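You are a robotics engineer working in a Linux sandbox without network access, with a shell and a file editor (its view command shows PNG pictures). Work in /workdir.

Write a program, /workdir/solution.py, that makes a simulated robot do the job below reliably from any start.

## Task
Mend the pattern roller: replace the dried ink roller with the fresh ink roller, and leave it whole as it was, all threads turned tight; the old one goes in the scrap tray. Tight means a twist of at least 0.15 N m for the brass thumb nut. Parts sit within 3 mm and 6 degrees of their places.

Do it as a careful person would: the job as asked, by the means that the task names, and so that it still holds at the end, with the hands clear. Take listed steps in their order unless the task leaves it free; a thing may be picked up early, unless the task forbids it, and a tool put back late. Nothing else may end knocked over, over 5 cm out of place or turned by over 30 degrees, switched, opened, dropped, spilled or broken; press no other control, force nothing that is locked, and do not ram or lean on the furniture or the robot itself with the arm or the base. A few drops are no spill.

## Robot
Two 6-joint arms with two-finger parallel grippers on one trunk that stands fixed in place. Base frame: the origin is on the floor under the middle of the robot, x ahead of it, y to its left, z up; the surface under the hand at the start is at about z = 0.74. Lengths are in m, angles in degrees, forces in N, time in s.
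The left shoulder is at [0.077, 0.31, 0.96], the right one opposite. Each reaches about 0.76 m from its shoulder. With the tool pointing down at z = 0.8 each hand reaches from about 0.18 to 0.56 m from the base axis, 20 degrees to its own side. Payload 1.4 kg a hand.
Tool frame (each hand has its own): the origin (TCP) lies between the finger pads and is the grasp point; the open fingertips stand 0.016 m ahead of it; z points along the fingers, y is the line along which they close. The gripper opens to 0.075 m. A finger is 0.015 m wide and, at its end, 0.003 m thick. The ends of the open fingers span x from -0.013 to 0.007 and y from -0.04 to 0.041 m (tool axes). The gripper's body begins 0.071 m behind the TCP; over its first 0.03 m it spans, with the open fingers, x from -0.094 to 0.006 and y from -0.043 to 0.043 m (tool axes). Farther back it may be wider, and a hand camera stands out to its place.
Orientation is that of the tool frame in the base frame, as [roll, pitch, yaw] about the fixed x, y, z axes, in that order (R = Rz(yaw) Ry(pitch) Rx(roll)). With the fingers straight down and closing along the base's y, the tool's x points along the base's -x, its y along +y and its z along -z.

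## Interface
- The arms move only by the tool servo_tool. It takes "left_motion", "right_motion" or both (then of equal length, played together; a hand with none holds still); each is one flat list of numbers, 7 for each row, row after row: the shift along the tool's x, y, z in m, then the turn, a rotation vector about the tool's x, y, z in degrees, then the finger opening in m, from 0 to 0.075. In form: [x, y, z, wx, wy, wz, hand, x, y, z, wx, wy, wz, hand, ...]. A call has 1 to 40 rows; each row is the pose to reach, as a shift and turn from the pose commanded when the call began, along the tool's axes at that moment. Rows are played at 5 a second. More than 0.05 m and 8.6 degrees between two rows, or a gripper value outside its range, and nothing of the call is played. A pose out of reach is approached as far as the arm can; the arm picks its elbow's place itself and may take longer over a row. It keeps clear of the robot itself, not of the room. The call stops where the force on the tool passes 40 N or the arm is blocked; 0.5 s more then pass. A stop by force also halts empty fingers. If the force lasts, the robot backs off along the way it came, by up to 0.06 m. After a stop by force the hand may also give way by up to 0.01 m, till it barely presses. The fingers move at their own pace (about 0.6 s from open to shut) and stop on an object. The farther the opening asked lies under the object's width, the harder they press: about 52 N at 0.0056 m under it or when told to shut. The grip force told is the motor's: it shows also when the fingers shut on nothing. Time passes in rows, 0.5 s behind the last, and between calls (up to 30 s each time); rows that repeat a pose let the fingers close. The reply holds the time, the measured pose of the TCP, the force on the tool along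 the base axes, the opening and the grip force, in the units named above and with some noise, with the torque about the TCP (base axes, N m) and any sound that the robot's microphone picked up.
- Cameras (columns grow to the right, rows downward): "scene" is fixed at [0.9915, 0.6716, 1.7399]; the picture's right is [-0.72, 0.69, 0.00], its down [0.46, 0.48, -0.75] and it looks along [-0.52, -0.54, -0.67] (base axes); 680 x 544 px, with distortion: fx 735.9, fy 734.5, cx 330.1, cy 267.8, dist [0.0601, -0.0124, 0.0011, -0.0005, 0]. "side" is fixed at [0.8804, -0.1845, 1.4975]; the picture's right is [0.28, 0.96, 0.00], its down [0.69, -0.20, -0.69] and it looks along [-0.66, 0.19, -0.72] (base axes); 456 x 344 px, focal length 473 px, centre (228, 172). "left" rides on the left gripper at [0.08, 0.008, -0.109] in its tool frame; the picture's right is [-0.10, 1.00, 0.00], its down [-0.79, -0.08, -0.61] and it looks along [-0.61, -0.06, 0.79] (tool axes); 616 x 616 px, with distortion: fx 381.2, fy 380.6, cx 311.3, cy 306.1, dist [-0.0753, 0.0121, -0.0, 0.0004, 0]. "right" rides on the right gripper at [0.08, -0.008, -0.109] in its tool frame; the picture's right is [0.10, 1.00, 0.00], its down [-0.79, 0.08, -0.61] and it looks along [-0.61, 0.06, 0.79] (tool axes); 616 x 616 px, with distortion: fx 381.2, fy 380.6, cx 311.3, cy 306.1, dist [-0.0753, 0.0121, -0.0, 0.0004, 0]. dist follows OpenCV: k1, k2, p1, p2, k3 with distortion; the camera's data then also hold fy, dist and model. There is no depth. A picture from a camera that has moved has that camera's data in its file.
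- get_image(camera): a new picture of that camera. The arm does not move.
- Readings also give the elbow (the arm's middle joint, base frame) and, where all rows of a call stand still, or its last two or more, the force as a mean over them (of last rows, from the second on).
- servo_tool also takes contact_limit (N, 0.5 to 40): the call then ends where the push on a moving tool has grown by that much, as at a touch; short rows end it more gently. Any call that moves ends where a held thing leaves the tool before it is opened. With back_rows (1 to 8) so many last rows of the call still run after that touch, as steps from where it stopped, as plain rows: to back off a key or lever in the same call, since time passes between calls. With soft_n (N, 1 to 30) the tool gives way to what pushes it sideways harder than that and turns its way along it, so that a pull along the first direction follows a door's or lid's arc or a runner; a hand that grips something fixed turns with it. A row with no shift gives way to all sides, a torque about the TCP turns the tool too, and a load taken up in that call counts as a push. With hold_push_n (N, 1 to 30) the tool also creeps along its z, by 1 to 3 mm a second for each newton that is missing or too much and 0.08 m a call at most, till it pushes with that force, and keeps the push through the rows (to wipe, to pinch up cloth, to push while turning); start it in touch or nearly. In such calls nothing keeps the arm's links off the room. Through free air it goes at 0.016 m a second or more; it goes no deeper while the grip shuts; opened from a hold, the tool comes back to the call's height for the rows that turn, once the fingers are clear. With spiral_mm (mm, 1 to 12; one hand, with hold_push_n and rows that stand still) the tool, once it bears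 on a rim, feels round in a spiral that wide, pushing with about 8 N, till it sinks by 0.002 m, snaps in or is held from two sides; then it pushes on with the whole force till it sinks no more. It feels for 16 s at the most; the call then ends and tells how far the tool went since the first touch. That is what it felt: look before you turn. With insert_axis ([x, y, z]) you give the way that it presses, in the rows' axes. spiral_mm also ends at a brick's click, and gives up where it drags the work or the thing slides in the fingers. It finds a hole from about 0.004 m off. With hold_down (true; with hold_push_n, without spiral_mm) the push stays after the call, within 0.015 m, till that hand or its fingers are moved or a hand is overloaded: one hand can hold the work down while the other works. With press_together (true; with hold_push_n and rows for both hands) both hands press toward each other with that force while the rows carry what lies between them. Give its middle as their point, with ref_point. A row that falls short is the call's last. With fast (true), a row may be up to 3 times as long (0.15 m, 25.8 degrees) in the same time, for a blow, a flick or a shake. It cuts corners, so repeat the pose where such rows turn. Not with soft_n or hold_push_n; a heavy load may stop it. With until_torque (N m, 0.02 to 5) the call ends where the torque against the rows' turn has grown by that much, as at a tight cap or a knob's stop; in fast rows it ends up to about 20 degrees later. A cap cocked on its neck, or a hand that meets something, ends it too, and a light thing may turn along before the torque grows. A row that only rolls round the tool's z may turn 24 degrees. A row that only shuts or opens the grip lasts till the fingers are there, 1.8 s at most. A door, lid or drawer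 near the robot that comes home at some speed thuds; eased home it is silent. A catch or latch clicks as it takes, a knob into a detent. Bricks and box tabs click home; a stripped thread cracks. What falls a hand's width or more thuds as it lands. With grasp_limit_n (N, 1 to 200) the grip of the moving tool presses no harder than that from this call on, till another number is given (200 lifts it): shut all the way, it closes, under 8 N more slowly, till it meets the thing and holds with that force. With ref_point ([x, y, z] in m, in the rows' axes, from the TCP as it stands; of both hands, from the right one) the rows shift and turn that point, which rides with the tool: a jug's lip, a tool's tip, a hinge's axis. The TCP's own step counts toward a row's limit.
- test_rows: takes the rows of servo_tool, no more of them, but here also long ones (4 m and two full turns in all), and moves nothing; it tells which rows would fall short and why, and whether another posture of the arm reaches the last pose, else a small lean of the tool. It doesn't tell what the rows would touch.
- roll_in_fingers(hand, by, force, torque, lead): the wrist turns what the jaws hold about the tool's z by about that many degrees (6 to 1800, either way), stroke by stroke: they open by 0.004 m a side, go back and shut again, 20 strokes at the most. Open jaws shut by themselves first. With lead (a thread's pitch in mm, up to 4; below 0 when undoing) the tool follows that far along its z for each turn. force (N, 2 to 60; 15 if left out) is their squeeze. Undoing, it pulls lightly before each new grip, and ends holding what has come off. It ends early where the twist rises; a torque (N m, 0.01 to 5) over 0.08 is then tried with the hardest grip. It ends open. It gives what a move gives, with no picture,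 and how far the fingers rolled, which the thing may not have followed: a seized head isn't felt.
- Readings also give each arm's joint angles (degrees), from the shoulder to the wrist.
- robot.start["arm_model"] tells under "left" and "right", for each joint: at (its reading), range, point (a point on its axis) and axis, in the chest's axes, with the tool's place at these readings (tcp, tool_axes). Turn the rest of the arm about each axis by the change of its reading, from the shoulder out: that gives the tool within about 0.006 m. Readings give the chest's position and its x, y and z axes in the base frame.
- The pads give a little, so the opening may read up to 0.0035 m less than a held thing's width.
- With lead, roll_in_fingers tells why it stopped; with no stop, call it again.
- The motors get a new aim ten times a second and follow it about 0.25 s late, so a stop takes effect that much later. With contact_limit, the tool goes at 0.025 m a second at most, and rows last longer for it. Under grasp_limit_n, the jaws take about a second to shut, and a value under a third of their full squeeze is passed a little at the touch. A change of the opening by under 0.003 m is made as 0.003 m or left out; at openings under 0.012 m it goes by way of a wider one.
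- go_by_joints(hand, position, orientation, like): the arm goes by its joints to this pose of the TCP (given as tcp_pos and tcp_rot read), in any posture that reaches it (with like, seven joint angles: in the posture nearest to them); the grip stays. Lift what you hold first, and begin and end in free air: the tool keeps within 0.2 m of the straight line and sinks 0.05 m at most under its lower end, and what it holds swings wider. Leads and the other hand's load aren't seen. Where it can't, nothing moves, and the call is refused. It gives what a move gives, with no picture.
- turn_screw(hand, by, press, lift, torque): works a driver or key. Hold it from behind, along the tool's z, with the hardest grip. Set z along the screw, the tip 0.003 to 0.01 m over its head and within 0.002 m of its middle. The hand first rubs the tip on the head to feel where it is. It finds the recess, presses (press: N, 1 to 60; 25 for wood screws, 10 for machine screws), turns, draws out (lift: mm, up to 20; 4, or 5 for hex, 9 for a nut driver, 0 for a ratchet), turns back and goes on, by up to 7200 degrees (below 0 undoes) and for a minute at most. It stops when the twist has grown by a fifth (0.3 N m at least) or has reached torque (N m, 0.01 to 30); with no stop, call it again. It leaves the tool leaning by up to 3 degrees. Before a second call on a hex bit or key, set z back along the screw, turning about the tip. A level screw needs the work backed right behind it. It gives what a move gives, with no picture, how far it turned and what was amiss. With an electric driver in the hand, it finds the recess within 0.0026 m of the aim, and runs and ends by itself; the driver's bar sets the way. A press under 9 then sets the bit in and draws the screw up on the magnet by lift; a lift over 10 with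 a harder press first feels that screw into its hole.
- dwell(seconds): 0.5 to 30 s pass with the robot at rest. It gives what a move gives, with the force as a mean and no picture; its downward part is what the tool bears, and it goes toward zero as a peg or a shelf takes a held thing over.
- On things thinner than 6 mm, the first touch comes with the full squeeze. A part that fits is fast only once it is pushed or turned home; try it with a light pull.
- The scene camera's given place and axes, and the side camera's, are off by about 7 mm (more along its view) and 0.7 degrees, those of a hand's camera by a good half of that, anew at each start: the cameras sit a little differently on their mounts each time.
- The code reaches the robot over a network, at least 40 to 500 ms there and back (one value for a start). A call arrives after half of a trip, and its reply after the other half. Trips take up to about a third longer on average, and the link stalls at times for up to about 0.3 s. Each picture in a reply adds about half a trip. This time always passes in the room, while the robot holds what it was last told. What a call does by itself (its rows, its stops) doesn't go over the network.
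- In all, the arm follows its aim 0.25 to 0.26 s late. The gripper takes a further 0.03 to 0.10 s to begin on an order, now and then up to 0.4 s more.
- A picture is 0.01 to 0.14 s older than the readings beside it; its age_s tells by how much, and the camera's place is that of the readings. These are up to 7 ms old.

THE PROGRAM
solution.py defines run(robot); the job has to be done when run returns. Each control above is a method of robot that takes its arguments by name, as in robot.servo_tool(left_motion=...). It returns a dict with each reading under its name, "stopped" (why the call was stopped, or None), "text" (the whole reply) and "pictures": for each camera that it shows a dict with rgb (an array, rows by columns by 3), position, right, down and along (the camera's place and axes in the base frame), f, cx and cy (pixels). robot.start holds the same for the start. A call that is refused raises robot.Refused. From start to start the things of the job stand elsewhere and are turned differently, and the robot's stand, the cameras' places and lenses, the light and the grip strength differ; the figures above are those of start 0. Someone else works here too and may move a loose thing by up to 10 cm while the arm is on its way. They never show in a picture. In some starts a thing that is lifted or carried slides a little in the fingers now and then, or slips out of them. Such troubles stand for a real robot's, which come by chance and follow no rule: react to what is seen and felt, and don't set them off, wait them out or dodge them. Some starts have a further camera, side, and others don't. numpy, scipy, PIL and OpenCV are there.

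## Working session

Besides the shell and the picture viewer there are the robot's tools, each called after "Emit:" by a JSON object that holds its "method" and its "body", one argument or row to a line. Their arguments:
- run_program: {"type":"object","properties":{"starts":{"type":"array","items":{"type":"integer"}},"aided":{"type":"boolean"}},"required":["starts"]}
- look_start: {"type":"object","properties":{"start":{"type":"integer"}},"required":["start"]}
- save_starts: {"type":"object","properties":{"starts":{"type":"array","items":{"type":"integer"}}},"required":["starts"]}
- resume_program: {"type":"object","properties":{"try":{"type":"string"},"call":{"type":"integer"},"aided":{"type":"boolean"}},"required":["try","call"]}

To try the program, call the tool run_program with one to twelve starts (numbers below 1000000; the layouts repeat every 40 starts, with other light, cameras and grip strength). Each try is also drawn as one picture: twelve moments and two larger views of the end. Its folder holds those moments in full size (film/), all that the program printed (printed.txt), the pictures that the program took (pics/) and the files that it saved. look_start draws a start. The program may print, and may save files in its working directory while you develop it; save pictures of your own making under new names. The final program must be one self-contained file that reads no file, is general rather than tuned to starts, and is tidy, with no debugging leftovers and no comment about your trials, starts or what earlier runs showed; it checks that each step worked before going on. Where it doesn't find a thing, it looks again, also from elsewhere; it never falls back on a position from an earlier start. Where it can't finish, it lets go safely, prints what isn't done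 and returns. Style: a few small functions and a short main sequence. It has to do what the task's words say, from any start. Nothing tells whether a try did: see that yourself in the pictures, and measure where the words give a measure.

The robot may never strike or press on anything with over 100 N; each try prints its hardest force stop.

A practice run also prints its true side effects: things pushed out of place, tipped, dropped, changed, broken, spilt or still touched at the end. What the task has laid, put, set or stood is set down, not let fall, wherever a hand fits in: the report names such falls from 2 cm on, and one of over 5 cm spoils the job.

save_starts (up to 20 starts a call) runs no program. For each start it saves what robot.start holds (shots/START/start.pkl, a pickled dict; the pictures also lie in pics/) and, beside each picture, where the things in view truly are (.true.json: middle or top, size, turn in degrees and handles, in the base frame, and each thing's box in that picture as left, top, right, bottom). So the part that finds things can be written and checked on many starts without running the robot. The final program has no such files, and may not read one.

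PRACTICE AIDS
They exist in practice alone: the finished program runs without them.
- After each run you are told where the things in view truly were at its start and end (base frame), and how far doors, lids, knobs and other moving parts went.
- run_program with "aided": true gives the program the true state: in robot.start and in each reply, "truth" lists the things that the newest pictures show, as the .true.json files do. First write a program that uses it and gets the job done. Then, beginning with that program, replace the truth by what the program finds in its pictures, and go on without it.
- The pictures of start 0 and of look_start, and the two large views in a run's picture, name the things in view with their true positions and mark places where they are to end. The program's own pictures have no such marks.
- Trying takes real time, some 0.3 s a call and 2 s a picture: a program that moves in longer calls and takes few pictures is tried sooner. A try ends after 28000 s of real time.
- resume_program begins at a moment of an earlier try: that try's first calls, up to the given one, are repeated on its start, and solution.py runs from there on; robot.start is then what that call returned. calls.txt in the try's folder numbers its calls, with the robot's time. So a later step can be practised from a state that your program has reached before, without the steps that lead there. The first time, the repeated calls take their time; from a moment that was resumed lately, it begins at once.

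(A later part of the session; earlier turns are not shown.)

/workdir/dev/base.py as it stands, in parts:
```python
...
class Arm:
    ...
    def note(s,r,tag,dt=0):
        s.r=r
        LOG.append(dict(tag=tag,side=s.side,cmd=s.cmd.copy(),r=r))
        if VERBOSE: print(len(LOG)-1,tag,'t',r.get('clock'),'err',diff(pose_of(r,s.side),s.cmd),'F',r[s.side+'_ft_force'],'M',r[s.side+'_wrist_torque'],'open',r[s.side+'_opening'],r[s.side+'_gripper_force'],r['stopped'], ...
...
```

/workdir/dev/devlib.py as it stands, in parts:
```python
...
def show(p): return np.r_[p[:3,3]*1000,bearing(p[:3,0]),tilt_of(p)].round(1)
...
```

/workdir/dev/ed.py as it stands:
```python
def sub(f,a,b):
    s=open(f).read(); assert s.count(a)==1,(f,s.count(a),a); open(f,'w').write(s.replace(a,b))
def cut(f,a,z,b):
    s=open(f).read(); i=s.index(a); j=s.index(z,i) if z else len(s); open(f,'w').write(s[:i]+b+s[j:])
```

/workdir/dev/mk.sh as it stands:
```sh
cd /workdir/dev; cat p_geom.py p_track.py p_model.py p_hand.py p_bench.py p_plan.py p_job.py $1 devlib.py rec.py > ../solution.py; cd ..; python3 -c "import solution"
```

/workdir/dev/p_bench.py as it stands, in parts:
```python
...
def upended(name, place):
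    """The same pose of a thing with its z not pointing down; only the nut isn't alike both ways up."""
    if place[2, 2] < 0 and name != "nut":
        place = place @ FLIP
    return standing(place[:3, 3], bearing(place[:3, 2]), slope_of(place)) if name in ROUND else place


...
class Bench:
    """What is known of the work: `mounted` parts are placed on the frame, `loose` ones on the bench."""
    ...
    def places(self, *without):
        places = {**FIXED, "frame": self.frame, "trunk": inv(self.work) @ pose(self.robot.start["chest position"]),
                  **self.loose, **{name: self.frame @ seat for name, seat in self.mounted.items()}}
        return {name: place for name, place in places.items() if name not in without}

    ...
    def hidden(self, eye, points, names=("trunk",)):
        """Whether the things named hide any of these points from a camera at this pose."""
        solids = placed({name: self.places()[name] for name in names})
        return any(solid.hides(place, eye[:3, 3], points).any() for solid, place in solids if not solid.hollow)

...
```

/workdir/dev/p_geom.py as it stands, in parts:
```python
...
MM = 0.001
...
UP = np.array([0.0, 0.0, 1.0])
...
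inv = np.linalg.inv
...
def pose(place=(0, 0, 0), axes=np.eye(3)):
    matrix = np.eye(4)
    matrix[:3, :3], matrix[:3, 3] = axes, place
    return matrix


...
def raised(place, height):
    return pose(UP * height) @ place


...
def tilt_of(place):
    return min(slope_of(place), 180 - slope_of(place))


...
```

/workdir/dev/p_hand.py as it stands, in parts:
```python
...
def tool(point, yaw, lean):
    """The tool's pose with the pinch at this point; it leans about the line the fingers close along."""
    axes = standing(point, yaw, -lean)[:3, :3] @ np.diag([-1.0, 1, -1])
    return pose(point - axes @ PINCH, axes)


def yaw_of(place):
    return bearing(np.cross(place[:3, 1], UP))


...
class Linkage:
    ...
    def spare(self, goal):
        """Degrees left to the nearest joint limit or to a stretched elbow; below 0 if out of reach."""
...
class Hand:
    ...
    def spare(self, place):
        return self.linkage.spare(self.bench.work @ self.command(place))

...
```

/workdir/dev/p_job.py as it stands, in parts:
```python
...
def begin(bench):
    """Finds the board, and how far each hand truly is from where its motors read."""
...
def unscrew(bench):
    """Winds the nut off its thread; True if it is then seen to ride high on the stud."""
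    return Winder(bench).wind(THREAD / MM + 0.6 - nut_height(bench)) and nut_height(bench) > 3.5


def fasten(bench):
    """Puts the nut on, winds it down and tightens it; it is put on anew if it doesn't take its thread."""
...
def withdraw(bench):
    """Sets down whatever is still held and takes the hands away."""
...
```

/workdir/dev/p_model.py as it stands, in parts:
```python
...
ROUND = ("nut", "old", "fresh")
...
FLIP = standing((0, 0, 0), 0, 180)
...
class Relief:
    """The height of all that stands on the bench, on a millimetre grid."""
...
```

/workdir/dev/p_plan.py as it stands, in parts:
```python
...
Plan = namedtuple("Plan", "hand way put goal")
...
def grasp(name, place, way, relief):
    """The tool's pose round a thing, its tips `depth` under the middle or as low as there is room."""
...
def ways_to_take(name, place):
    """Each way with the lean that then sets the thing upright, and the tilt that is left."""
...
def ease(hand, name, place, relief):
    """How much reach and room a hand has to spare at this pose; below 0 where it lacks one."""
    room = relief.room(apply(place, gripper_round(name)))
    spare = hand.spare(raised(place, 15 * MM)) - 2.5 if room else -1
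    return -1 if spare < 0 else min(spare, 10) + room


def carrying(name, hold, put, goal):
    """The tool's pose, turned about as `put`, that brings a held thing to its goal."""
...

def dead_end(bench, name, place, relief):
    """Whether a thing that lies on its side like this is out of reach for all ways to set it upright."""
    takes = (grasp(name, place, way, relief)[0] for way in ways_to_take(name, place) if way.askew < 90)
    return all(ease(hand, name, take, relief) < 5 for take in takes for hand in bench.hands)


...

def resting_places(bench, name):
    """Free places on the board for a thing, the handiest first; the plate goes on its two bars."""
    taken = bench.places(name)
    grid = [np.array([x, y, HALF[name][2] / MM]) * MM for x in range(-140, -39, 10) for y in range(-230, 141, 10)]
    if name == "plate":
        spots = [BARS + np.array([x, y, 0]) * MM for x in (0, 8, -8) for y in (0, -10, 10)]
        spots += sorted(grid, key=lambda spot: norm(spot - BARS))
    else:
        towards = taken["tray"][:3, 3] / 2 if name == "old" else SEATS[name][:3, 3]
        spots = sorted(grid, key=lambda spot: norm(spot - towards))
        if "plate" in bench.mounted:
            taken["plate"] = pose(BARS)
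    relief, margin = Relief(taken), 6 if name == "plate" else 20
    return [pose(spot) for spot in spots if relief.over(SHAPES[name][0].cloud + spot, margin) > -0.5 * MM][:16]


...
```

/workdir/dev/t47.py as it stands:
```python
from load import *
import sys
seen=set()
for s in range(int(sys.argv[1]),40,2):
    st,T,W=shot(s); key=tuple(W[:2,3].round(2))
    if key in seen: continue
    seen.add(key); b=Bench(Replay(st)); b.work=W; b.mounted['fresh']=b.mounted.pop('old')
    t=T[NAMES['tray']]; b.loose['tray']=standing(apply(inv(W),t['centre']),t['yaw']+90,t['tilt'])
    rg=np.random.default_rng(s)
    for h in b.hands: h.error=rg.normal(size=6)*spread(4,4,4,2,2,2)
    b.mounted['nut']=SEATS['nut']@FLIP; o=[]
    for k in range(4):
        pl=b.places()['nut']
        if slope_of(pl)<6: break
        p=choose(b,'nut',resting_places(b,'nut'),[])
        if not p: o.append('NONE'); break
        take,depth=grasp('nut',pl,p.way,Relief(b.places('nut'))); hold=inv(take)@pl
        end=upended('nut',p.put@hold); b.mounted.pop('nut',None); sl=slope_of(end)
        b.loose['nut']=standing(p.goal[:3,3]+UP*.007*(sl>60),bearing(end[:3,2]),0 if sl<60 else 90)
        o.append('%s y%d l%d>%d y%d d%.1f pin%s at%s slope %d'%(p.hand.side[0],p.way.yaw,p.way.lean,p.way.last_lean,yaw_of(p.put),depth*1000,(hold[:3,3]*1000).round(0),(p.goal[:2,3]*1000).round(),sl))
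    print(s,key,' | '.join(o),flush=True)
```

```bash
cd /workdir/dev; python3 - <<'E'
from ed import *
cut('p_plan.py','def dead_end(','def resting_places','''def takes_of(bench, name, place, ways, relief):
    """Those of the ways that a hand can go, each with its merit and the tool's pose."""
    for way in ways:
        take, depth = grasp(name, place, way, relief)
        for hand in bench.hands if depth > 1.5 * MM else ():
            merit = ease(hand, name, take, relief)
            if merit >= 0 and not bench.hidden(raised(take, 40 * MM) @ hand.mount, place[None, :3, 3]):
                merit += (2 * depth - abs(way.along) / 2) / MM - abs(way.lean - 15) / 4 - way.askew / 2
                yield merit, hand, way, take


def dead_end(bench, name, place, relief):
    """Whether no hand could set a thing upright that lies like this."""
    ways = [way for way in ways_to_take(name, place) if way.askew < 90]
    return not any(hand.spare(take) > 6 for _, hand, _, take in takes_of(bench, name, place, ways, relief))


def choose(bench, name, goals, tried):
    """The best plan for moving a thing to the first goal within reach, or None; plans like those tried count less."""
    place, relief, takes = bench.places()[name], Relief(bench.places(name)), []
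    for merit, hand, way, take in takes_of(bench, name, place, ways_to_take(name, place), relief):
        alike = sum(old.hand is hand and old.way.lean == way.lean and abs(old.way.yaw - way.yaw) < 30 for old in tried)
        takes.append((merit - 4 * alike, hand, way, take))
    for goal in goals:
        plans, known = [], {}
        for merit, hand, way, take in sorted(takes, key=first, reverse=True)[:60]:
            hold = inv(take) @ place
            for yaw in YAWS if name in ROUND else (way.yaw,):
                put = carrying(name, hold, tool(UP, yaw, way.last_lean), goal)
                key = hand, yaw, way[1:], round(take[2, 3] / MM)
                if key not in known:
                    known[key] = ease(hand, name, put, relief)
                    if known[key] >= 0 and way.askew == 90 and name != "old":
                        known[key] -= 99 * dead_end(bench, name, upended(name, put @ hold), relief)
                if known[key] >= 0:
                    score = merit + known[key] - 0.02 * abs(yaw_of(put) - yaw_of(take)) - 0.005 * abs(yaw)
                    plans.append((score, Plan(hand, way, put, goal)))
        if plans:
            p=max(plans, key=first); note('plan',name,p[1].hand.side,np.array(p[1].way)*[1,1,1000,1000,1,1],'put',yaw_of(p[1].put),tilt_of(p[1].put),show(goal),(round(float(p[0])),))  #D
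            return max(plans, key=first)[1]
    return None


''')
E
export OMP_NUM_THREADS=1; time (python3 t47.py 0 > /tmp/o0 & python3 t47.py 1 > /tmp/o1; wait); cat /tmp/o0 /tmp/o1 | sed 's/np.float64//g; s/pin\[[^]]*\]//g' | cut -c1-200
```

```text
0 ((0.47), (0.0)) l y70 l-46>42 y-70 d3.6  at[ -50. -110.] slope 92 | r y110 l29>-28 y110 d7.0  at[ -50. -110.] slope 32
2 ((0.42), (0.1)) l y-130 l-46>42 y-70 d3.6  at[ -50. -110.] slope 92 | r y110 l29>-28 y110 d7.0  at[ -50. -110.] slope 32
6 ((0.52), (0.05)) l y80 l-46>42 y-70 d3.6  at[ -50. -110.] slope 92 | r y110 l29>-28 y130 d7.0  at[ -50. -110.] slope 33
8 ((0.37), (0.1)) l y-130 l-46>42 y-70 d3.6  at[ -50. -110.] slope 92 | r y110 l29>-28 y110 d7.0  at[ -50. -110.] slope 32
10 ((0.42), (0.0)) r y130 l-46>42 y50 d3.6  at[ -50. -110.] slope 92 | l y-130 l29>-28 y-150 d7.0  at[ -50. -110.] slope 32
14 ((0.47), (0.1)) r y-70 l-46>42 y-50 d3.6  at[ -50. -110.] slope 92 | r y130 l15>-28 y130 d7.0  at[ -50. -110.] slope 47
18 ((0.37), (0.05)) l y-130 l-46>42 y-70 d3.6  at[ -50. -110.] slope 92 | r y110 l29>-28 y110 d7.0  at[ -50. -110.] slope 32
22 ((0.37), (-0.05)) r y120 l-46>42 y50 d3.6  at[ -50. -110.] slope 92 | r y49 l15>15 y50 d7.0  at[ -50. -110.] slope 90 | r y49 l15>15 y50 d7.0  at[ -50. -110.] slope 90 | r y49 l15>15 y50 d7.0  at[ 
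26 ((0.47), (0.05)) r y-70 l-46>42 y-50 d3.6  at[ -50. -110.] slope 92 | r y130 l15>-28 y130 d7.0  at[ -50. -110.] slope 47
28 ((0.42), (0.05)) r y-60 l-46>42 y-50 d3.6  at[ -50. -110.] slope 92 | r y130 l15>-28 y130 d7.0  at[ -50. -110.] slope 47
30 ((0.52), (0.1)) l y-130 l-46>42 y-70 d3.6  at[ -50. -110.] slope 92 | r y110 l29>-28 y130 d7.0  at[ -50. -110.] slope 33
38 ((0.42), (-0.05)) l y-150 l-46>42 y-70 d3.6  at[ -50. -110.] slope 92 | r y110 l29>-28 y110 d7.0  at[ -50. -110.] slope 32
1 ((0.52), (0.05)) l y80 l-46>42 y-70 d3.6  at[ -50. -110.] slope 92 | r y110 l29>-28 y130 d7.0  at[ -50. -110.] slope 33
3 ((0.37), (0.05)) l y-130 l-46>42 y-70 d3.6  at[ -50. -110.] slope 92 | r y110 l29>-28 y110 d7.0  at[ -50. -110.] slope 32
5 ((0.42), (0.15)) l y60 l-46>42 y50 d3.6  at[ -50. -110.] slope 92 | l y-130 l15>-28 y-130 d7.0  at[ -50. -110.] slope 47
7 ((0.47), (0.0)) l y70 l-46>42 y-70 d3.6  at[ -50. -110.] slope 92 | r y110 l29>-28 y110 d7.0  at[ -50. -110.] slope 32
9 ((0.37), (0.1)) l y-120 l-46>42 y-70 d3.6  at[ -50. -110.] slope 92 | r y110 l29>-28 y110 d7.0  at[ -50. -110.] slope 32
11 ((0.47), (0.1)) r y-70 l-46>42 y-50 d3.6  at[ -50. -110.] slope 92 | r y130 l15>-28 y130 d7.0  at[ -50. -110.] slope 47
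13 ((0.52), (0.1)) l y90 l-46>42 y50 d3.6  at[ -50. -110.] slope 92 | l y-130 l15>-28 y-130 d7.0  at[ -50. -110.] slope 47
17 ((0.42), (0.05)) r y-60 l-46>42 y-50 d3.6  at[ -50. -110.] slope 92 | r y130 l15>-28 y130 d7.0  at[ -50. -110.] slope 47
23 ((0.37), (0.0)) r y-50 l-46>42 y-50 d3.6  at[ -50. -110.] slope 92 | r y130 l15>-28 y130 d7.0  at[ -50. -110.] slope 47
27 ((0.47), (0.05)) r y140 l-46>42 y50 d3.6  at[ -50. -110.] slope 92 | l y-130 l29>-28 y-150 d7.0  at[ -50. -110.] slope 32
real	0m55.515s
user	1m32.814s
sys	0m0.484s
```

```bash
cd /workdir/dev; python3 - <<'E'
from ed import *
sub('p_plan.py','''    return not any(hand.spare(take) > 6 for _, hand, _, take in takes_of(bench, name, place, ways, relief))
''','''    return not any(hand.spare(tool(place[:3, 3], yaw, way.last_lean)) > 6 for _, hand, way, take
                   in takes_of(bench, name, place, ways, relief) if hand.spare(take) > 6 for yaw in YAWS)
''')
E
export OMP_NUM_THREADS=1; time (python3 t47.py 0 > /tmp/o0 & python3 t47.py 1 > /tmp/o1; wait); cat /tmp/o0 /tmp/o1 | sed 's/np.float64//g; s/pin\[[^]]*\]//g' | awk -F'|' '{print NF, $0}' | cut -c1-170 | sort | tail -8
cat > x_flip.py <<'E'


# ---- development only: turns the nut upside down, then fastens it
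def run(robot):
    bench = Bench(robot)
    try:
        begin(bench)
        unscrew(bench)
        bench.mounted["nut"] = bench.mounted["nut"] @ FLIP
        fasten(bench)
        print("done")
    except Trouble as trouble:
        print(f"The job is not done: {trouble}.")
    withdraw(bench)
E
sh mk.sh x_flip.py
```

```text
2 30 ((0.52), (0.1)) l y-130 l-46>42 y-70 d3.6  at[ -50. -110.] slope 92 | r y110 l29>-28 y130 d7.0  at[ -50. -110.] slope 33
2 38 ((0.42), (-0.05)) l y-150 l-46>42 y-70 d3.6  at[ -50. -110.] slope 92 | r y110 l29>-28 y110 d7.0  at[ -50. -110.] slope 32
2 5 ((0.42), (0.15)) l y60 l-46>42 y50 d3.6  at[ -50. -110.] slope 92 | l y-130 l15>-28 y-130 d7.0  at[ -50. -110.] slope 47
2 6 ((0.52), (0.05)) l y80 l-46>42 y-70 d3.6  at[ -50. -110.] slope 92 | r y110 l29>-28 y130 d7.0  at[ -50. -110.] slope 33
2 7 ((0.47), (0.0)) l y70 l-46>42 y-70 d3.6  at[ -50. -110.] slope 92 | r y110 l29>-28 y110 d7.0  at[ -50. -110.] slope 32
2 8 ((0.37), (0.1)) l y-130 l-46>42 y-70 d3.6  at[ -50. -110.] slope 92 | r y110 l29>-28 y110 d7.0  at[ -50. -110.] slope 32
2 9 ((0.37), (0.1)) l y-120 l-46>42 y-70 d3.6  at[ -50. -110.] slope 92 | r y110 l29>-28 y110 d7.0  at[ -50. -110.] slope 32
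4 22 ((0.37), (-0.05)) r y120 l-46>42 y50 d3.6  at[ -50. -110.] slope 92 | r y49 l15>15 y50 d7.0  at[ -50. -110.] slope 90 | r y49 l15>15 y50 d7.0  at[ -50. -110.] slope 
real	1m11.621s
user	1m57.759s
sys	0m0.571s
```

Emit:
{"method": "run_program", "body": {
  "starts": [0,2,6,22,13,5],
  "aided": true
}}

```text
start 0: the program ran to its end; ended at 786 s after 425 calls; force stops 0; side effects: none; picture: runs/025_start0/film.png
truly, at the start (base frame, m): stamp wheel middle [0.47, 0.045, 0.77], turned -90.0 degrees; fresh ink roller middle [0.47, 0.123, 0.762], turned -54.0 degrees; side plate middle [0.47, -0.001, 0.788], turned -90.0 degrees; brass thumb nut middle [0.47, -0.043, 0.796], turned -90.0 degrees; dried ink roller middle [0.47, 0.001, 0.77], turned -90.0 degrees; roller scrap top [0.395, -0.215, 0.753], turned -90.0 degrees; scrap tray middle [0.395, -0.215, 0.761], turned -90.0 degrees; pattern roller board middle [0.41, -0.05, 0.75], turned -90.0 degrees; roller frame middle [0.47, -0.047, 0.775], turned -90.0 degrees; glitter jar middle [0.42, 0.66, 0.768], turned -80.0 degrees; glue bottle middle [0.5, 0.65, 0.8], turned -110.0 degrees; word stamp middle [0.57, -0.28, 0.777], turned -90.0 degrees; note card middle [0.567, 0.52, 0.741], turned -90.0 degrees; word stamp middle [0.57, -0.38, 0.777], turned -90.0 degrees; ink pad middle [0.62, 0.37, 0.748], turned -90.0 degrees; craft mat middle [0.62, -0.03, 0.741], turned -90.0 degrees
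truly, at the end (base frame, m): stamp wheel middle [0.47, 0.044, 0.77], turned -91.0 degrees; fresh ink roller middle [0.47, 0.123, 0.762], turned -54.0 degrees; side plate middle [0.47, -0.001, 0.788], turned -91.0 degrees; brass thumb nut middle [0.47, -0.044, 0.796], turned -131.0 degrees; dried ink roller middle [0.47, 0.001, 0.77], turned -91.0 degrees; roller scrap top [0.395, -0.215, 0.753], turned -90.0 degrees; scrap tray middle [0.395, -0.215, 0.761], turned -90.0 degrees; chipboard tag middle [0.544, -0.52, 0.8], turned -90.0 degrees; word stamp middle [0.57, -0.38, 0.777], turned -90.0 degrees; chipboard tag middle [0.566, -0.52, 0.8], turned -90.0 degrees; word stamp middle [0.57, -0.28, 0.777], turned -90.0 degrees; chipboard tag middle [0.588, -0.52, 0.8], turned -90.0 degrees; ink pad middle [0.62, 0.37, 0.748], turned -90.0 degrees; tag rack middle [0.58, -0.52, 0.759], turned -90.0 degrees; chipboard tag middle [0.615, -0.52, 0.8], turned -90.0 degrees; pattern roller board middle [0.41, -0.05, 0.75], turned -90.0 degrees
truly, parts that move: tag punch lever turns from 0 (shut) to 26 (open) degrees: -0 at the start, -0 to -0 on the way, -0 at the end
The thumb nut bears a twist of 0.28 N m.
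done

start 2: the program ran to its end; ended at 1104 s after 591 calls; force stops 0; side effects: none; picture: runs/025_start2/film.png
truly, at the start (base frame, m): stamp wheel middle [0.42, 0.145, 0.77], turned -90.0 degrees; fresh ink roller middle [0.427, 0.206, 0.762], turned -89.0 degrees; side plate middle [0.42, 0.099, 0.788], turned -90.0 degrees; brass thumb nut middle [0.42, 0.057, 0.796], turned -90.0 degrees; dried ink roller middle [0.42, 0.101, 0.77], turned -90.0 degrees; roller scrap top [0.345, -0.115, 0.753], turned -90.0 degrees; scrap tray middle [0.345, -0.115, 0.761], turned -90.0 degrees; pattern roller board middle [0.36, 0.05, 0.75], turned -90.0 degrees; roller frame middle [0.42, 0.053, 0.775], turned -90.0 degrees; ink pad middle [0.57, 0.33, 0.748], turned -90.0 degrees; word stamp middle [0.52, -0.18, 0.777], turned -90.0 degrees; craft mat middle [0.57, 0.07, 0.741], turned -90.0 degrees; word stamp middle [0.52, -0.28, 0.777], turned -90.0 degrees; card offcut middle [0.6, -0.115, 0.741], turned -168.0 degrees; ink pad middle [0.57, 0.47, 0.748], turned -90.0 degrees; marker middle [0.625, -0.23, 0.747], turned -96.0 degrees
truly, at the end (base frame, m): stamp wheel middle [0.421, 0.145, 0.77], turned -90.0 degrees; fresh ink roller middle [0.427, 0.206, 0.762], turned -89.0 degrees; side plate middle [0.421, 0.098, 0.788], turned -91.0 degrees; brass thumb nut middle [0.371, -0.003, 0.761], turned 20.0 degrees; dried ink roller middle [0.421, 0.101, 0.77], turned -90.0 degrees; roller scrap top [0.345, -0.115, 0.753], turned -90.0 degrees; chipboard tag middle [0.494, -0.42, 0.8], turned -90.0 degrees; chipboard tag middle [0.516, -0.42, 0.8], turned -90.0 degrees; chipboard tag middle [0.538, -0.42, 0.8], turned -90.0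 degrees; scrap tray middle [0.345, -0.115, 0.761], turned -90.0 degrees; ink pad middle [0.57, 0.47, 0.748], turned -90.0 degrees; ink pad middle [0.57, 0.33, 0.748], turned -90.0 degrees; word stamp middle [0.52, -0.28, 0.777], turned -90.0 degrees; tag rack middle [0.53, -0.42, 0.759], turned -90.0 degrees; chipboard tag middle [0.565, -0.42, 0.8], turned -90.0 degrees; note card middle [0.517, 0.62, 0.741], turned -90.0 degrees
The thumb nut slipped out of the fingers.
The thumb nut bears a twist of 0.03 N m.
The job is not done: the thumb nut could not be brought to its place.

start 6: the program ran to its end; ended at 728 s after 377 calls; force stops 0; side effects: none; picture: runs/025_start6/film.png
truly, at the start (base frame, m): stamp wheel middle [0.52, 0.095, 0.77], turned -90.0 degrees; fresh ink roller middle [0.419, 0.131, 0.762], turned 95.0 degrees; side plate middle [0.52, 0.049, 0.788], turned -90.0 degrees; brass thumb nut middle [0.52, 0.007, 0.796], turned -90.0 degrees; dried ink roller middle [0.52, 0.051, 0.77], turned -90.0 degrees; roller scrap top [0.445, -0.165, 0.753], turned -90.0 degrees; scrap tray middle [0.445, -0.165, 0.761], turned -90.0 degrees; pattern roller board middle [0.46, 0.0, 0.75], turned -90.0 degrees; roller frame middle [0.52, 0.003, 0.775], turned -90.0 degrees; word stamp middle [0.62, -0.23, 0.777], turned -90.0 degrees; word stamp middle [0.62, -0.33, 0.777], turned -90.0 degrees
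truly, at the end (base frame, m): stamp wheel middle [0.521, 0.094, 0.77], turned -91.0 degrees; fresh ink roller middle [0.419, 0.131, 0.762], turned 95.0 degrees; side plate middle [0.52, 0.048, 0.788], turned -91.0 degrees; brass thumb nut middle [0.526, 0.005, 0.803], turned 115.0 degrees; dried ink roller middle [0.52, 0.051, 0.77], turned -90.0 degrees; roller scrap top [0.445, -0.165, 0.753], turned -90.0 degrees; scrap tray middle [0.445, -0.165, 0.761], turned -90.0 degrees; chipboard tag middle [0.594, -0.47, 0.8], turned -90.0 degrees; chipboard tag middle [0.616, -0.47, 0.8], turned -90.0 degrees; word stamp middle [0.62, -0.33, 0.777], turned -90.0 degrees; chipboard tag middle [0.638, -0.47, 0.8], turned -90.0 degrees
truly, parts that move: tag punch lever turns from 0 (shut) to 26 (open) degrees: -0 at the start, -0 to -0 on the way, -0 at the end; eyelet press handle turns from 0 (shut) to 60 (open) degrees: -0 at the start, -0 to -0 on the way, -0 at the end
The job is not done: the thumb nut could not be brought to its place.

start 22: the program ran to its end; ended at 848 s after 404 calls; force stops 0; side effects: none; picture: runs/025_start22/film.png
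truly, at the start (base frame, m): stamp wheel middle [0.37, -0.005, 0.77], turned -90.0 degrees; fresh ink roller middle [0.409, 0.065, 0.762], turned -146.0 degrees; side plate middle [0.37, -0.051, 0.788], turned -90.0 degrees; brass thumb nut middle [0.37, -0.093, 0.796], turned -90.0 degrees; dried ink roller middle [0.37, -0.049, 0.77], turned -90.0 degrees; roller scrap top [0.295, -0.265, 0.753], turned -90.0 degrees; roller frame middle [0.37, -0.097, 0.775], turned -90.0 degrees; pattern roller board middle [0.31, -0.1, 0.75], turned -90.0 degrees; scrap tray middle [0.295, -0.265, 0.761], turned -90.0 degrees; word stamp middle [0.47, -0.33, 0.777], turned -90.0 degrees; craft mat middle [0.52, -0.08, 0.741], turned -90.0 degrees; ink pad middle [0.52, 0.18, 0.748], turned -90.0 degrees; card offcut middle [0.55, -0.265, 0.741], turned -168.0 degrees; word stamp middle [0.47, -0.43, 0.777], turned -90.0 degrees; ink pad middle [0.52, 0.32, 0.748], turned -90.0 degrees; marker middle [0.575, -0.38, 0.747], turned -96.0 degrees
truly, at the end (base frame, m): stamp wheel middle [0.371, -0.005, 0.77], turned -91.0 degrees; fresh ink roller middle [0.409, 0.065, 0.762], turned -147.0 degrees; side plate middle [0.371, -0.051, 0.788], turned -91.0 degrees; brass thumb nut middle [0.37, -0.093, 0.796], turned 75.0 degrees; dried ink roller middle [0.371, -0.048, 0.77], turned -91.0 degrees; roller scrap top [0.295, -0.265, 0.753], turned -90.0 degrees; scrap tray middle [0.295, -0.265, 0.761], turned -90.0 degrees; word stamp middle [0.47, -0.43, 0.777], turned -90.0 degrees; chipboard tag middle [0.445, -0.57, 0.8], turned -90.0 degrees; glitter jar middle [0.32, 0.61, 0.768], turned -80.0 degrees; word stamp middle [0.47, -0.33, 0.777], turned -90.0 degrees;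 glue bottle middle [0.4, 0.6, 0.8], turned -110.0 degrees; chipboard tag middle [0.467, -0.57, 0.8], turned -90.0 degrees; note card middle [0.467, 0.47, 0.741], turned -90.0 degrees; chipboard tag middle [0.489, -0.57, 0.8], turned -90.0 degrees; tag rack middle [0.48, -0.57, 0.759], turned -90.0 degrees
truly, parts that move: tag punch lever turns from 0 (shut) to 26 (open) degrees: -0 at the start, -0 to -0 on the way, -0 at the end
The thumb nut bears a twist of 0.31 N m.
done

start 13: the program ran to its end; ended at 611 s after 312 calls; force stops 5, the hardest at 40 N; side effects: none; picture: runs/025_start13/film.png
truly, at the start (base frame, m): stamp wheel middle [0.52, 0.145, 0.77], turned -90.0 degrees; fresh ink roller middle [0.464, 0.053, 0.762], turned 66.0 degrees; side plate middle [0.52, 0.099, 0.788], turned -90.0 degrees; brass thumb nut middle [0.52, 0.057, 0.796], turned -90.0 degrees; dried ink roller middle [0.52, 0.101, 0.77], turned -90.0 degrees; roller scrap top [0.445, -0.115, 0.753], turned -90.0 degrees; scrap tray middle [0.445, -0.115, 0.761], turned -90.0 degrees; pattern roller board middle [0.46, 0.05, 0.75], turned -90.0 degrees; roller frame middle [0.52, 0.053, 0.775], turned -90.0 degrees; word stamp middle [0.62, -0.18, 0.777], turned -90.0 degrees; craft mat middle [0.67, 0.07, 0.741], turned -90.0 degrees
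truly, at the end (base frame, m): stamp wheel middle [0.521, 0.145, 0.77], turned -89.0 degrees; fresh ink roller middle [0.464, 0.053, 0.762], turned 66.0 degrees; side plate middle [0.519, 0.099, 0.788], turned -91.0 degrees; brass thumb nut middle [0.519, 0.057, 0.796], turned 37.0 degrees; dried ink roller middle [0.519, 0.101, 0.77], turned -91.0 degrees; roller scrap top [0.445, -0.115, 0.753], turned -90.0 degrees; chipboard tag middle [0.594, -0.42, 0.8], turned -90.0 degrees; scrap tray middle [0.445, -0.115, 0.761], turned -90.0 degrees; chipboard tag middle [0.616, -0.42, 0.8], turned -90.0 degrees; chipboard tag middle [0.638, -0.42, 0.8], turned -90.0 degrees; tag rack middle [0.63, -0.42, 0.759], turned -90.0 degrees; word stamp middle [0.62, -0.28, 0.777], turned -90.0 degrees
truly, parts that move: tag punch lever turns from 0 (shut) to 26 (open) degrees: -0 at the start, -0 to -0 on the way, -0 at the end
The thumb nut bears a twist of 0.27 N m.
done

start 5: the program ran to its end; ended at 911 s after 477 calls; force stops 0; side effects: none; picture: runs/025_start5/film.png
truly, at the start (base frame, m): stamp wheel middle [0.42, 0.195, 0.77], turned -90.0 degrees; fresh ink roller middle [0.32, 0.228, 0.762], turned -81.0 degrees; side plate middle [0.42, 0.149, 0.788], turned -90.0 degrees; brass thumb nut middle [0.42, 0.107, 0.796], turned -90.0 degrees; dried ink roller middle [0.42, 0.151, 0.77], turned -90.0 degrees; roller scrap top [0.345, -0.065, 0.753], turned -90.0 degrees; scrap tray middle [0.345, -0.065, 0.761], turned -90.0 degrees; pattern roller board middle [0.36, 0.1, 0.75], turned -90.0 degrees; roller frame middle [0.42, 0.103, 0.775], turned -90.0 degrees; word stamp middle [0.52, -0.13, 0.777], turned -90.0 degrees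; ink pad middle [0.57, 0.38, 0.748], turned -90.0 degrees; craft mat middle [0.57, 0.12, 0.741], turned -90.0 degrees; word stamp middle [0.52, -0.23, 0.777], turned -90.0 degrees; card offcut middle [0.6, -0.065, 0.741], turned -168.0 degrees; ink pad middle [0.57, 0.52, 0.748], turned -90.0 degrees
truly, at the end (base frame, m): stamp wheel middle [0.42, 0.195, 0.77], turned -90.0 degrees; fresh ink roller middle [0.32, 0.228, 0.762], turned -80.0 degrees; side plate middle [0.42, 0.149, 0.788], turned -90.0 degrees; brass thumb nut middle [0.42, 0.107, 0.796], turned -104.0 degrees; dried ink roller middle [0.42, 0.152, 0.77], turned -90.0 degrees; roller scrap top [0.345, -0.065, 0.753], turned -90.0 degrees; chipboard tag middle [0.494, -0.37, 0.8], turned -90.0 degrees; chipboard tag middle [0.516, -0.37, 0.8], turned -90.0 degrees; chipboard tag middle [0.538, -0.37, 0.8], turned -90.0 degrees; tag rack middle [0.53, -0.37, 0.759], turned -90.0 degrees; chipboard tag middle [0.565, -0.37, 0.8], turned -90.0 degrees; pattern roller board middle [0.36, 0.1, 0.75], turned -90.0 degrees; roller frame middle [0.42, 0.103, 0.775], turned -91.0 degrees; ink pad middle [0.57, 0.38, 0.748], turned -90.0 degrees; word stamp middle [0.52, -0.23, 0.777], turned -90.0 degrees; card rack middle [0.55, -0.54, 0.759], turned -90.0 degrees
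The thumb nut bears a twist of 0.29 N m.
done
```

```bash
cd /workdir/runs; for s in 0 6; do echo == $s; grep  "SOUND\|SLIP\|plan\|seated nut\|spot nut\|lowered\|down\|BLIND\|short\|hold\|track nut" 025_start$s/notes.txt | cut -c1-175 | head -75; done
```

```text
== 0
118 239s    seated nut 0.99 [-0.04  0.02  2.82 -0.03  0.01 -0.  ] z 53.12 T(1,-43,53 118/0) T(0,-47,26 -89/0)
119 239s plan nut right [140.  -52.    3.6   0.   36.   90. ] put 70.00 36.00 [ -50. -110.    5.    0.    0.] (-20,)
132 261s hold nut [ 0.12  1.23 -6.77]
144 278s    short ["stopped in row 9 (right hand): the force on the tool changed by as much as was asked; the commanded pose now lies on the row's line, as far along as t"] [-
144 278s down [ -51.3 -110.4    8.8  176.8   75.1] -3.26 T(-52,-113,12 -20/90)
147 282s    track nut 0.89 [ -51.7 -115.4   11.9 -110.5   90. ] T(-51,-113,12 -20/90)
148 282s plan nut right [ 69.48 -15.     7.     0.    36.    39.  ] put 70.00 36.00 [ -50. -110.    5.    0.    0.] (23,)
152 290s    track nut 0.71 [ -51.8 -115.8   11.9   71.5   90. ] T(-51,-113,12 -20/90)
154 293s    track nut 0.65 [ -51.4 -115.7   11.9 -109.1   90. ] T(-51,-113,12 -20/90)
156 296s    track nut 0 [ -51.5 -115.7   14.4 -121.9   83.6] T(-51,-113,12 -20/90)
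162 304s    track nut 0 [ -52.1 -119.1   12.2   72.3   70.2] T(-44,-115,12 -19/90)
162 304s hold nut [-6.06  2.9  -4.99]
168 314s    short ["stopped in row 8 (right hand): the force on the tool changed by as much as was asked; the commanded pose now lies on the row's line, as far along as t"] [-
168 314s down [ -50.9 -110.7    9.6   72.8   38.9] 0.06 T(-44,-111,11 -47/141)
171 318s    track nut 0.81 [ -47.  -120.8    5.    81.9    0. ] T(-46,-117,5 -52/180)
172 318s plan nut right [-10.   15.    3.6   0.   15.    0. ] put -10.00 15.00 [  0.9 -43.7  53.3   0.8   0. ] (43,)
174 325s    track nut 0.77 [ -47.6 -118.     5.    -6.3    0. ] T(-46,-117,5 -52/180)
176 328s    track nut 0.77 [ -47.8 -117.9    5.    -6.     0. ] T(-46,-117,5 -52/180)
178 330s    track nut 0.76 [ -48.1 -117.9    5.   -14.9    0. ] T(-46,-117,5 -52/180)
180 333s    track nut 0.78 [ -47.4 -118.2    5.    -6.9    0. ] T(-46,-117,5 -52/180)
180 333s hold nut [ 0.94 -0.33 -2.83]
193 354s    short ["stopped in row 6 (right hand): the force on the tool changed by as much as was asked; the commanded pose now lies on the row's line, as far along as t"] [-
194 354s lowered [-0.26 -0.47  4.21] [-0.26 -0.47  4.21] [-1.5 -1.6 -0.3] [-0.02  0.01 -0.02] 22.40 24.70 T(2,-44,58 -52/179) T(1,-47,26 -89/0)
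196 357s lowered [-0.9   0.01 -4.07] [-0.9   0.01 -4.07] [-1.2 -0.9  0. ] [-0.02  0.    0.03] 22.40 24.80 T(1,-44,50 -52/180) T(1,-47,26 -89/0)
199 361s    seated nut 0.80 [-0.03 -0.04 -4.72  0.    0.04  0.  ] z 45.58 T(1,-44,47 -52/180) T(1,-47,26 -89/0)
200 361s plan nut left [ 70.  -46.    3.6   0.   42.   90. ] put -70.00 42.00 [ -50. -110.    5.    0.    0.] (-20,)
214 389s hold nut [-1.23 -4.47 -9.33]
229 403s    short ['row 6 (row 6: joint 4 at its end (1 is at the shoulder); short by 0.003 m and 6.0 degrees)'] [ 1.1 -0.2 -1.6] [-0.01  0.06  0.01] 22.10 25.40
238 432s    short ["stopped in row 11 (left hand): the force on the tool changed by as much as was asked; the commanded pose now lies on the row's line, as far along as t"] [-
238 432s down [ -44.7 -112.6   11.5   19.8   83.3] -1.03 T(-46,-110,12 -163/93)
241 436s    track nut 0.84 [ -46.7 -110.2   11.9  -71.1   90. ] T(-46,-109,12 -159/90)
242 436s plan nut right [108.91  22.     7.     0.   -28.    40.  ] put 110.00 28.00 [ -50. -110.    5.    0.    0.] (21,)
247 454s    track nut 1.00 [ -46.6 -109.9   11.9  110.7   90. ] T(-46,-109,12 -159/90)
249 457s    track nut 0.91 [ -46.6 -109.9   11.9  109.9   90. ] T(-46,-109,12 -159/90)
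251 460s    track nut 0.79 [ -46.6 -109.7   11.9  -70.    90. ] T(-46,-109,12 -159/90)
256 466s    track nut 0.73 [ -46.3 -110.3   11.9  109.3   90. ] T(-46,-109,12 -161/90)
256 466s hold nut [ 0.06 -0.18 -1.36]
262 477s    short ["stopped in row 8 (right hand): the force on the tool changed by as much as was asked; the commanded pose now lies on the row's line, as far along as t"] [-
262 477s down [ -48.4 -110.6   10.7  -70.3   41.1] 0.89 T(-48,-109,10 -123/40)
265 481s    track nut 0.76 [ -51.7 -103.    -6.3  -87.1    3.4] T(-50,-104,5 -115/0)
268 486s    short ['row 12 (row 12: joint 4 at its end (1 is at the shoulder); short by 0.006 m and 7.0 degrees)'] [-4.  -2.  -0.2] [ 0.02 -0.01  0.01] 33.70 0.00
272 494s    spot nut 0.96 [ -50.5 -103.8    5.   178.7    0. ] T(-50,-104,5 -115/0)
274 498s    spot nut 0.74 [ -50.9 -104.4    6.5 -165.2   13.1] T(-50,-104,5 -115/0)
275 498s plan nut right [14.82 22.    7.    0.    8.93  0.  ] put 70.00 8.93 [ -50. -110.    5.    0.    0.] (43,)
278 504s    track nut 0.98 [ -50.4 -104.3    5.    36.3    0. ] T(-50,-104,5 -115/0)
278 504s    replan [0.41 0.09 0.   0.   0.   0.  ] 13.07 3.81 43.21
279 504s plan nut right [-10.   15.    3.6   0.   15.    0. ] put -10.00 15.00 [ -0.6 -45.3  53.3  -0.6   0. ] (43,)
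281 508s    track nut 0.95 [ -50.5 -104.3    5.   -10.6    0. ] T(-50,-104,5 -115/0)
283 511s    track nut 0.97 [ -50.5 -104.2    5.    22.2    0. ] T(-50,-104,5 -115/0)
285 514s    track nut 0.96 [ -50.6 -104.2    5.   -92.5    0. ] T(-50,-104,5 -115/0)
288 518s    track nut 1.00 [ -50.1 -103.8    5.    -2.     0. ] T(-50,-103,5 -116/1)
288 518s hold nut [-0.04  0.08 -5.04]
297 533s    short ["stopped in row 8 (right hand): the force on the tool changed by as much as was asked; the commanded pose now lies on the row's line, as far along as t"] [-
298 533s lowered [ 0.1  -0.22 -0.31] [ 0.1  -0.22 -0.31] [-0.7 -0.7 -0.1] [ 0.   -0.02  0.  ] 22.40 24.10 T(0,-45,53 -115/0) T(0,-49,26 -90/0)
301 537s    seated nut 0.98 [ 0.12  0.47  3.05 -0.09  0.35 -0.  ] z 53.35 T(0,-45,53 -115/0) T(0,-49,26 -90/0)
389 731s    short ['stopped in row 23 (right hand): the torque grew by the amount asked; the commanded pose is now the measured one'] [2.8 2.1 1.1] [-0.08  0.03 -0.05] 22.40 2
392 735s    seated nut 0.73 [-0.05 -0.11 -2.9   0.08  0.08  0.  ] z 47.40 T(0,-45,47 -118/0) T(0,-49,26 -90/0)
420 774s    seated nut 0.75 [ 0.1  -0.08 -3.48 -0.08 -0.02 -0.  ] z 46.82 T(0,-45,47 -131/0) T(0,-49,26 -91/0)
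== 6
161 306s    seated nut 0.99 [ 0.17 -0.43  3.32 -0.04  0.02  0.  ] z 53.62 T(0,-43,53 110/0) T(0,-48,26 -90/0)
162 306s plan nut left [ 80.  -46.    3.6   0.   42.   90. ] put -70.00 42.00 [ -50. -110.    5.    0.    0.] (-23,)
164 312s    short ["row 5 (row 5: the arm can't take that pose from this posture; short by 0.003 m and 5.0 degrees)"] [-1.7  1.1  0.7] [-0.02 -0.03  0.  ] 37.60 0.00
175 336s hold nut [-0.28 -3.17 -4.55]
185 346s    short ["row 7 (row 7: the arm can't take that pose from this posture; short by 0.003 m and 5.0 degrees)"] [-1.3  2.3  0.6] [-0.01  0.    0.01] 23.00 21.20
194 374s    short ["stopped in row 8 (left hand): the force on the tool changed by as much as was asked; the commanded pose now lies on the row's line, as far along as th"] [-
194 374s down [ -51.2 -107.9   12.    21.1   75.3] -0.43 T(-51,-107,13 11/87)
197 378s    track nut 0.76 [ -60.1 -108.3   12.6  103.2   73.1] T(-59,-109,12 -162/90)
198 378s plan nut right [103.25  36.     7.     0.   -28.    42.9 ] put 130.00 28.00 [ -50. -110.    5.    0.    0.] (22,)
203 396s    track nut 0.83 [ -59.8 -108.9   12.2  108.8   84.7] T(-59,-109,12 -162/90)
205 400s    track nut 0.73 [ -60.2 -108.2   11.9  -73.5   90. ] T(-59,-109,12 -162/90)
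205 400s    replan [-0.57  0.56 -0.34 -0.    0.   -2.3 ] 16.90 7.00 22.97
206 400s plan nut right [106.54  29.     7.     0.   -28.    33.  ] put 130.00 28.00 [ -50. -110.    5.    0.    0.] (29,)
210 408s    track nut 0.75 [ -60.1 -108.1   11.9  -71.6   90. ] T(-59,-109,12 -162/90)
212 411s    track nut 0.65 [ -60.2 -108.2   11.9  -73.2   90. ] T(-59,-109,12 -162/90)
214 414s    track nut 0.66 [ -60.2 -108.3   11.9  -73.3   90. ] T(-59,-109,12 -162/90)
217 419s    track nut 0.77 [ -59.8 -108.6   12.1  108.    87.4] T(-59,-109,12 -163/90)
217 419s hold nut [ 0.    0.57 -0.37]
222 430s    short ["stopped in row 9 (right hand): the force on the tool changed by as much as was asked; the commanded pose now lies on the row's line, as far along as t"] [0
222 430s down [ -48.7 -110.4    9.1  -50.    36.1] -0.23 T(-49,-110,10 148/148)
225 433s    track nut 0.85 [ -53.8 -106.1   -9.5  -38.6   12.3] T(-52,-106,5 146/180)
228 438s    short ['row 10 (row 10: joint 4 at its end (1 is at the shoulder); short by 0.004 m and 5.0 degrees)'] [-2.6 -3.3 -0.2] [-0.02  0.    0.02] 33.60 0.10
231 449s    spot nut 0.71 [ -51.9 -105.8    6.   117.3    9.1] T(-52,-106,5 146/180)
232 449s plan nut right [-62.74  15.     7.     0.     5.85   0.  ] put -70.00 5.85 [ -50. -110.    5.    0.    0.] (45,)
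234 454s    track nut 0.76 [ -52.7 -105.7    5.   -57.9    0. ] T(-52,-106,5 146/180)
236 457s    track nut 0.75 [ -52.9 -105.6    5.   -52.9    0. ] T(-52,-106,5 146/180)
238 460s    track nut 0.79 [ -53.1 -105.5    5.   -64.6    0. ] T(-52,-106,5 146/180)
243 468s    track nut 0.72 [ -52.4 -106.1    5.   -54.6    0. ] T(-52,-106,6 146/179)
243 468s hold nut [-0.27  0.14 -3.77]
248 475s    short ["stopped in row 5 (right hand): the force on the tool changed by as much as was asked; the commanded pose now lies on the row's line, as far along as t"] [ 
248 475s down [ -52.5 -109.8    9.8  -61.8    1. ] 4.79 T(-51,-112,10 138/179)
249 478s down [ -51.9 -109.4    3.5  -61.7    0.9] -1.51 T(-50,-112,5 138/180)
252 482s    track nut 0.75 [ -50.7 -110.6    5.   -64.8    0. ] T(-50,-112,5 138/180)
253 482s plan nut left [-10.   22.    3.6   0.   22.    0. ] put -10.00 22.00 [ -1.1 -44.9  53.3  -1.2   0. ] (40,)
258 498s    track nut 0.81 [ -51.8 -112.     5.   -16.2    0. ] T(-50,-112,5 138/180)
260 501s    track nut 0.81 [ -52.1 -111.8    5.   -19.7    0. ] T(-50,-112,5 138/180)
262 503s    track nut 0.79 [ -52.3 -112.1    5.   -21.2    0. ] T(-50,-112,5 138/180)
267 511s    track nut 0.72 [ -52.6 -112.4    5.   -32.2    0. ] T(-50,-112,5 138/179)
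267 511s hold nut [-1.73  0.31 -5.09]
274 524s    short ["stopped in row 7 (left hand): the force on the tool changed by as much as was asked; the commanded pose now lies on the row's line, as far along as th"] [-
275 524s lowered [ 1.05 -0.46  4.06] [ 1.05 -0.46  4.06] [-0.2  0.1  1.6] [-0.04 -0.01  0.01] 23.00 20.60 T(3,-45,58 138/174) T(0,-48,26 -91/0)
277 527s lowered [ 4.81 -1.49 -0.58] [ 4.81 -1.49 -0.58] [-3.4  3.4  3.4] [-0.02 -0.03  0.01] 22.60 25.30 T(6,-46,54 117/134) T(0,-48,26 -91/0)
280 531s    seated nut 0.28 [ 0.08  0.29  4.42  0.01  0.06 -0.  ] z 54.72 T(6,-46,54 115/131) T(0,-48,26 -91/0)
280 531s    track nut 0 [ 12.  -46.5  50.4  -6.8  30.6] T(6,-46,54 115/131)
282 534s    seated nut 0.41 [ 0.01 -0.02  4.66  0.06  0.   -0.  ] z 54.96 T(6,-46,54 115/131) T(0,-48,26 -91/0)
282 534s    spot nut 0.62 [ 20.1 -45.5  43.8 -16.7  16.8] T(6,-46,54 115/131)
285 538s    seated nut 0.37 [ 0.03 -0.13  4.21 -0.    0.03 -0.  ] z 54.51 T(6,-46,54 115/131) T(0,-48,26 -91/0)
285 538s    spot nut 0.66 [ 65.6 -52.6   2.9 -14.6  90. ] T(6,-46,54 115/131)
286 538s plan nut left [-14.62  36.     7.     0.    36.    90.  ] put -70.00 36.00 [ -50. -110.    5.    0.    0.] (-2,)
289 546s    track nut 0 [ 65.6 -52.6   2.9 -14.6  90. ] T(6,-46,54 115/131)
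291 549s    track nut 0 [ 65.6 -52.6   2.9 -14.6  90. ] T(6,-46,54 115/131)
293 552s    track nut 0 [ 65.6 -52.6   2.9 -14.6  90. ] T(6,-46,54 115/131)
300 564s    track nut 0 [ 65.6 -52.6   2.9 -14.6  90. ] T(6,-46,54 115/131)
305 577s    spot nut 0.80 [  6.  -47.4  53.9  82.   90. ] T(6,-46,54 115/131)
308 590s    spot nut 0.62 [ 83.5 -49.6  -1.7 -31.7  21.6] T(6,-46,54 115/131)
312 595s    spot nut 0.74 [  5.5 -47.3  53.9  80.9  90. ] T(6,-46,54 115/131)
315 600s    spot nut 0.84 [ -0.6 -43.5  45.2 150.8  89.5] T(6,-46,54 115/131)
319 609s    spot nut 0.84 [  5.9 -46.2  54.4  -8.   78.8] T(6,-46,54 115/131)
320 609s plan nut right [ -7.98  36.     7.     0.   -28.    37.2 ] put 130.00 28.00 [ -50. -110.    5.    0.    0.] (23,)
324 624s    track nut 0.55 [  2.8 -45.2  55.8 -17.8  25.6] T(6,-46,54 115/131)
327 636s    seated nut 0.37 [ 0.01 -0.18  4.55  0.07 -0.01 -0.  ] z 54.85 T(6,-46,54 115/131) T(0,-48,26 -91/0)
328 636s    spot nut 0.77 [  5.6 -47.8  53.9  84.5  90. ] T(6,-46,54 115/131)
330 639s    seated nut 0.37 [ 0.02 -0.07  4.53  0.03 -0.01 -0.  ] z 54.83 T(6,-46,54 115/131) T(0,-48,26 -91/0)
331 639s    spot nut 0.84 [ -1.2 -43.5  45.4 -28.9  89.9] T(6,-46,54 115/131)
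333 643s    seated nut 0.41 [-0.   -0.21  4.49  0.05 -0.02  0.  ] z 54.79 T(6,-46,54 115/131) T(0,-48,26 -91/0)
333 643s    spot nut 0.65 [  6.2 -45.8  52.9 -28.5  16.9] T(6,-46,54 115/131)
336 647s    seated nut 0.37 [ 0.01 -0.14  4.67  0.06  0.01  0.  ] z 54.97 T(6,-46,54 115/131) T(0,-48,26 -91/0)
337 647s    spot nut 0.82 [  5.7 -47.7  53.9  84.8  90. ] T(6,-46,54 115/131)
339 651s    seated nut 0.38 [ 0.   -0.17  4.52  0.06 -0.03  0.  ] z 54.82 T(6,-46,54 115/131) T(0,-48,26 -91/0)
340 651s    spot nut 0.84 [ -0.9 -43.7  45.3 151.3  89.7] T(6,-46,54 115/131)
342 655s    seated nut 0.39 [ 0.01 -0.17  4.59  0.06  0.01  0.  ] z 54.89 T(6,-46,54 115/131) T(0,-48,26 -91/0)
342 655s    spot nut 0.66 [ 20.7 -45.6  43.8 -14.9  16.2] T(6,-46,54 115/131)
345 659s    seated nut 0.36 [ 0.02 -0.17  4.22  0.01  0.04  0.  ] z 54.52 T(6,-46,54 115/131) T(0,-48,26 -91/0)
346 659s    spot nut 0.75 [  5.7 -47.4  53.9  80.8  90. ] T(6,-46,54 115/131)
348 663s    seated nut 0.39 [ 0.02 -0.08  4.63  0.03  0.   -0.  ] z 54.93 T(6,-46,54 115/131) T(0,-48,26 -91/0)
```

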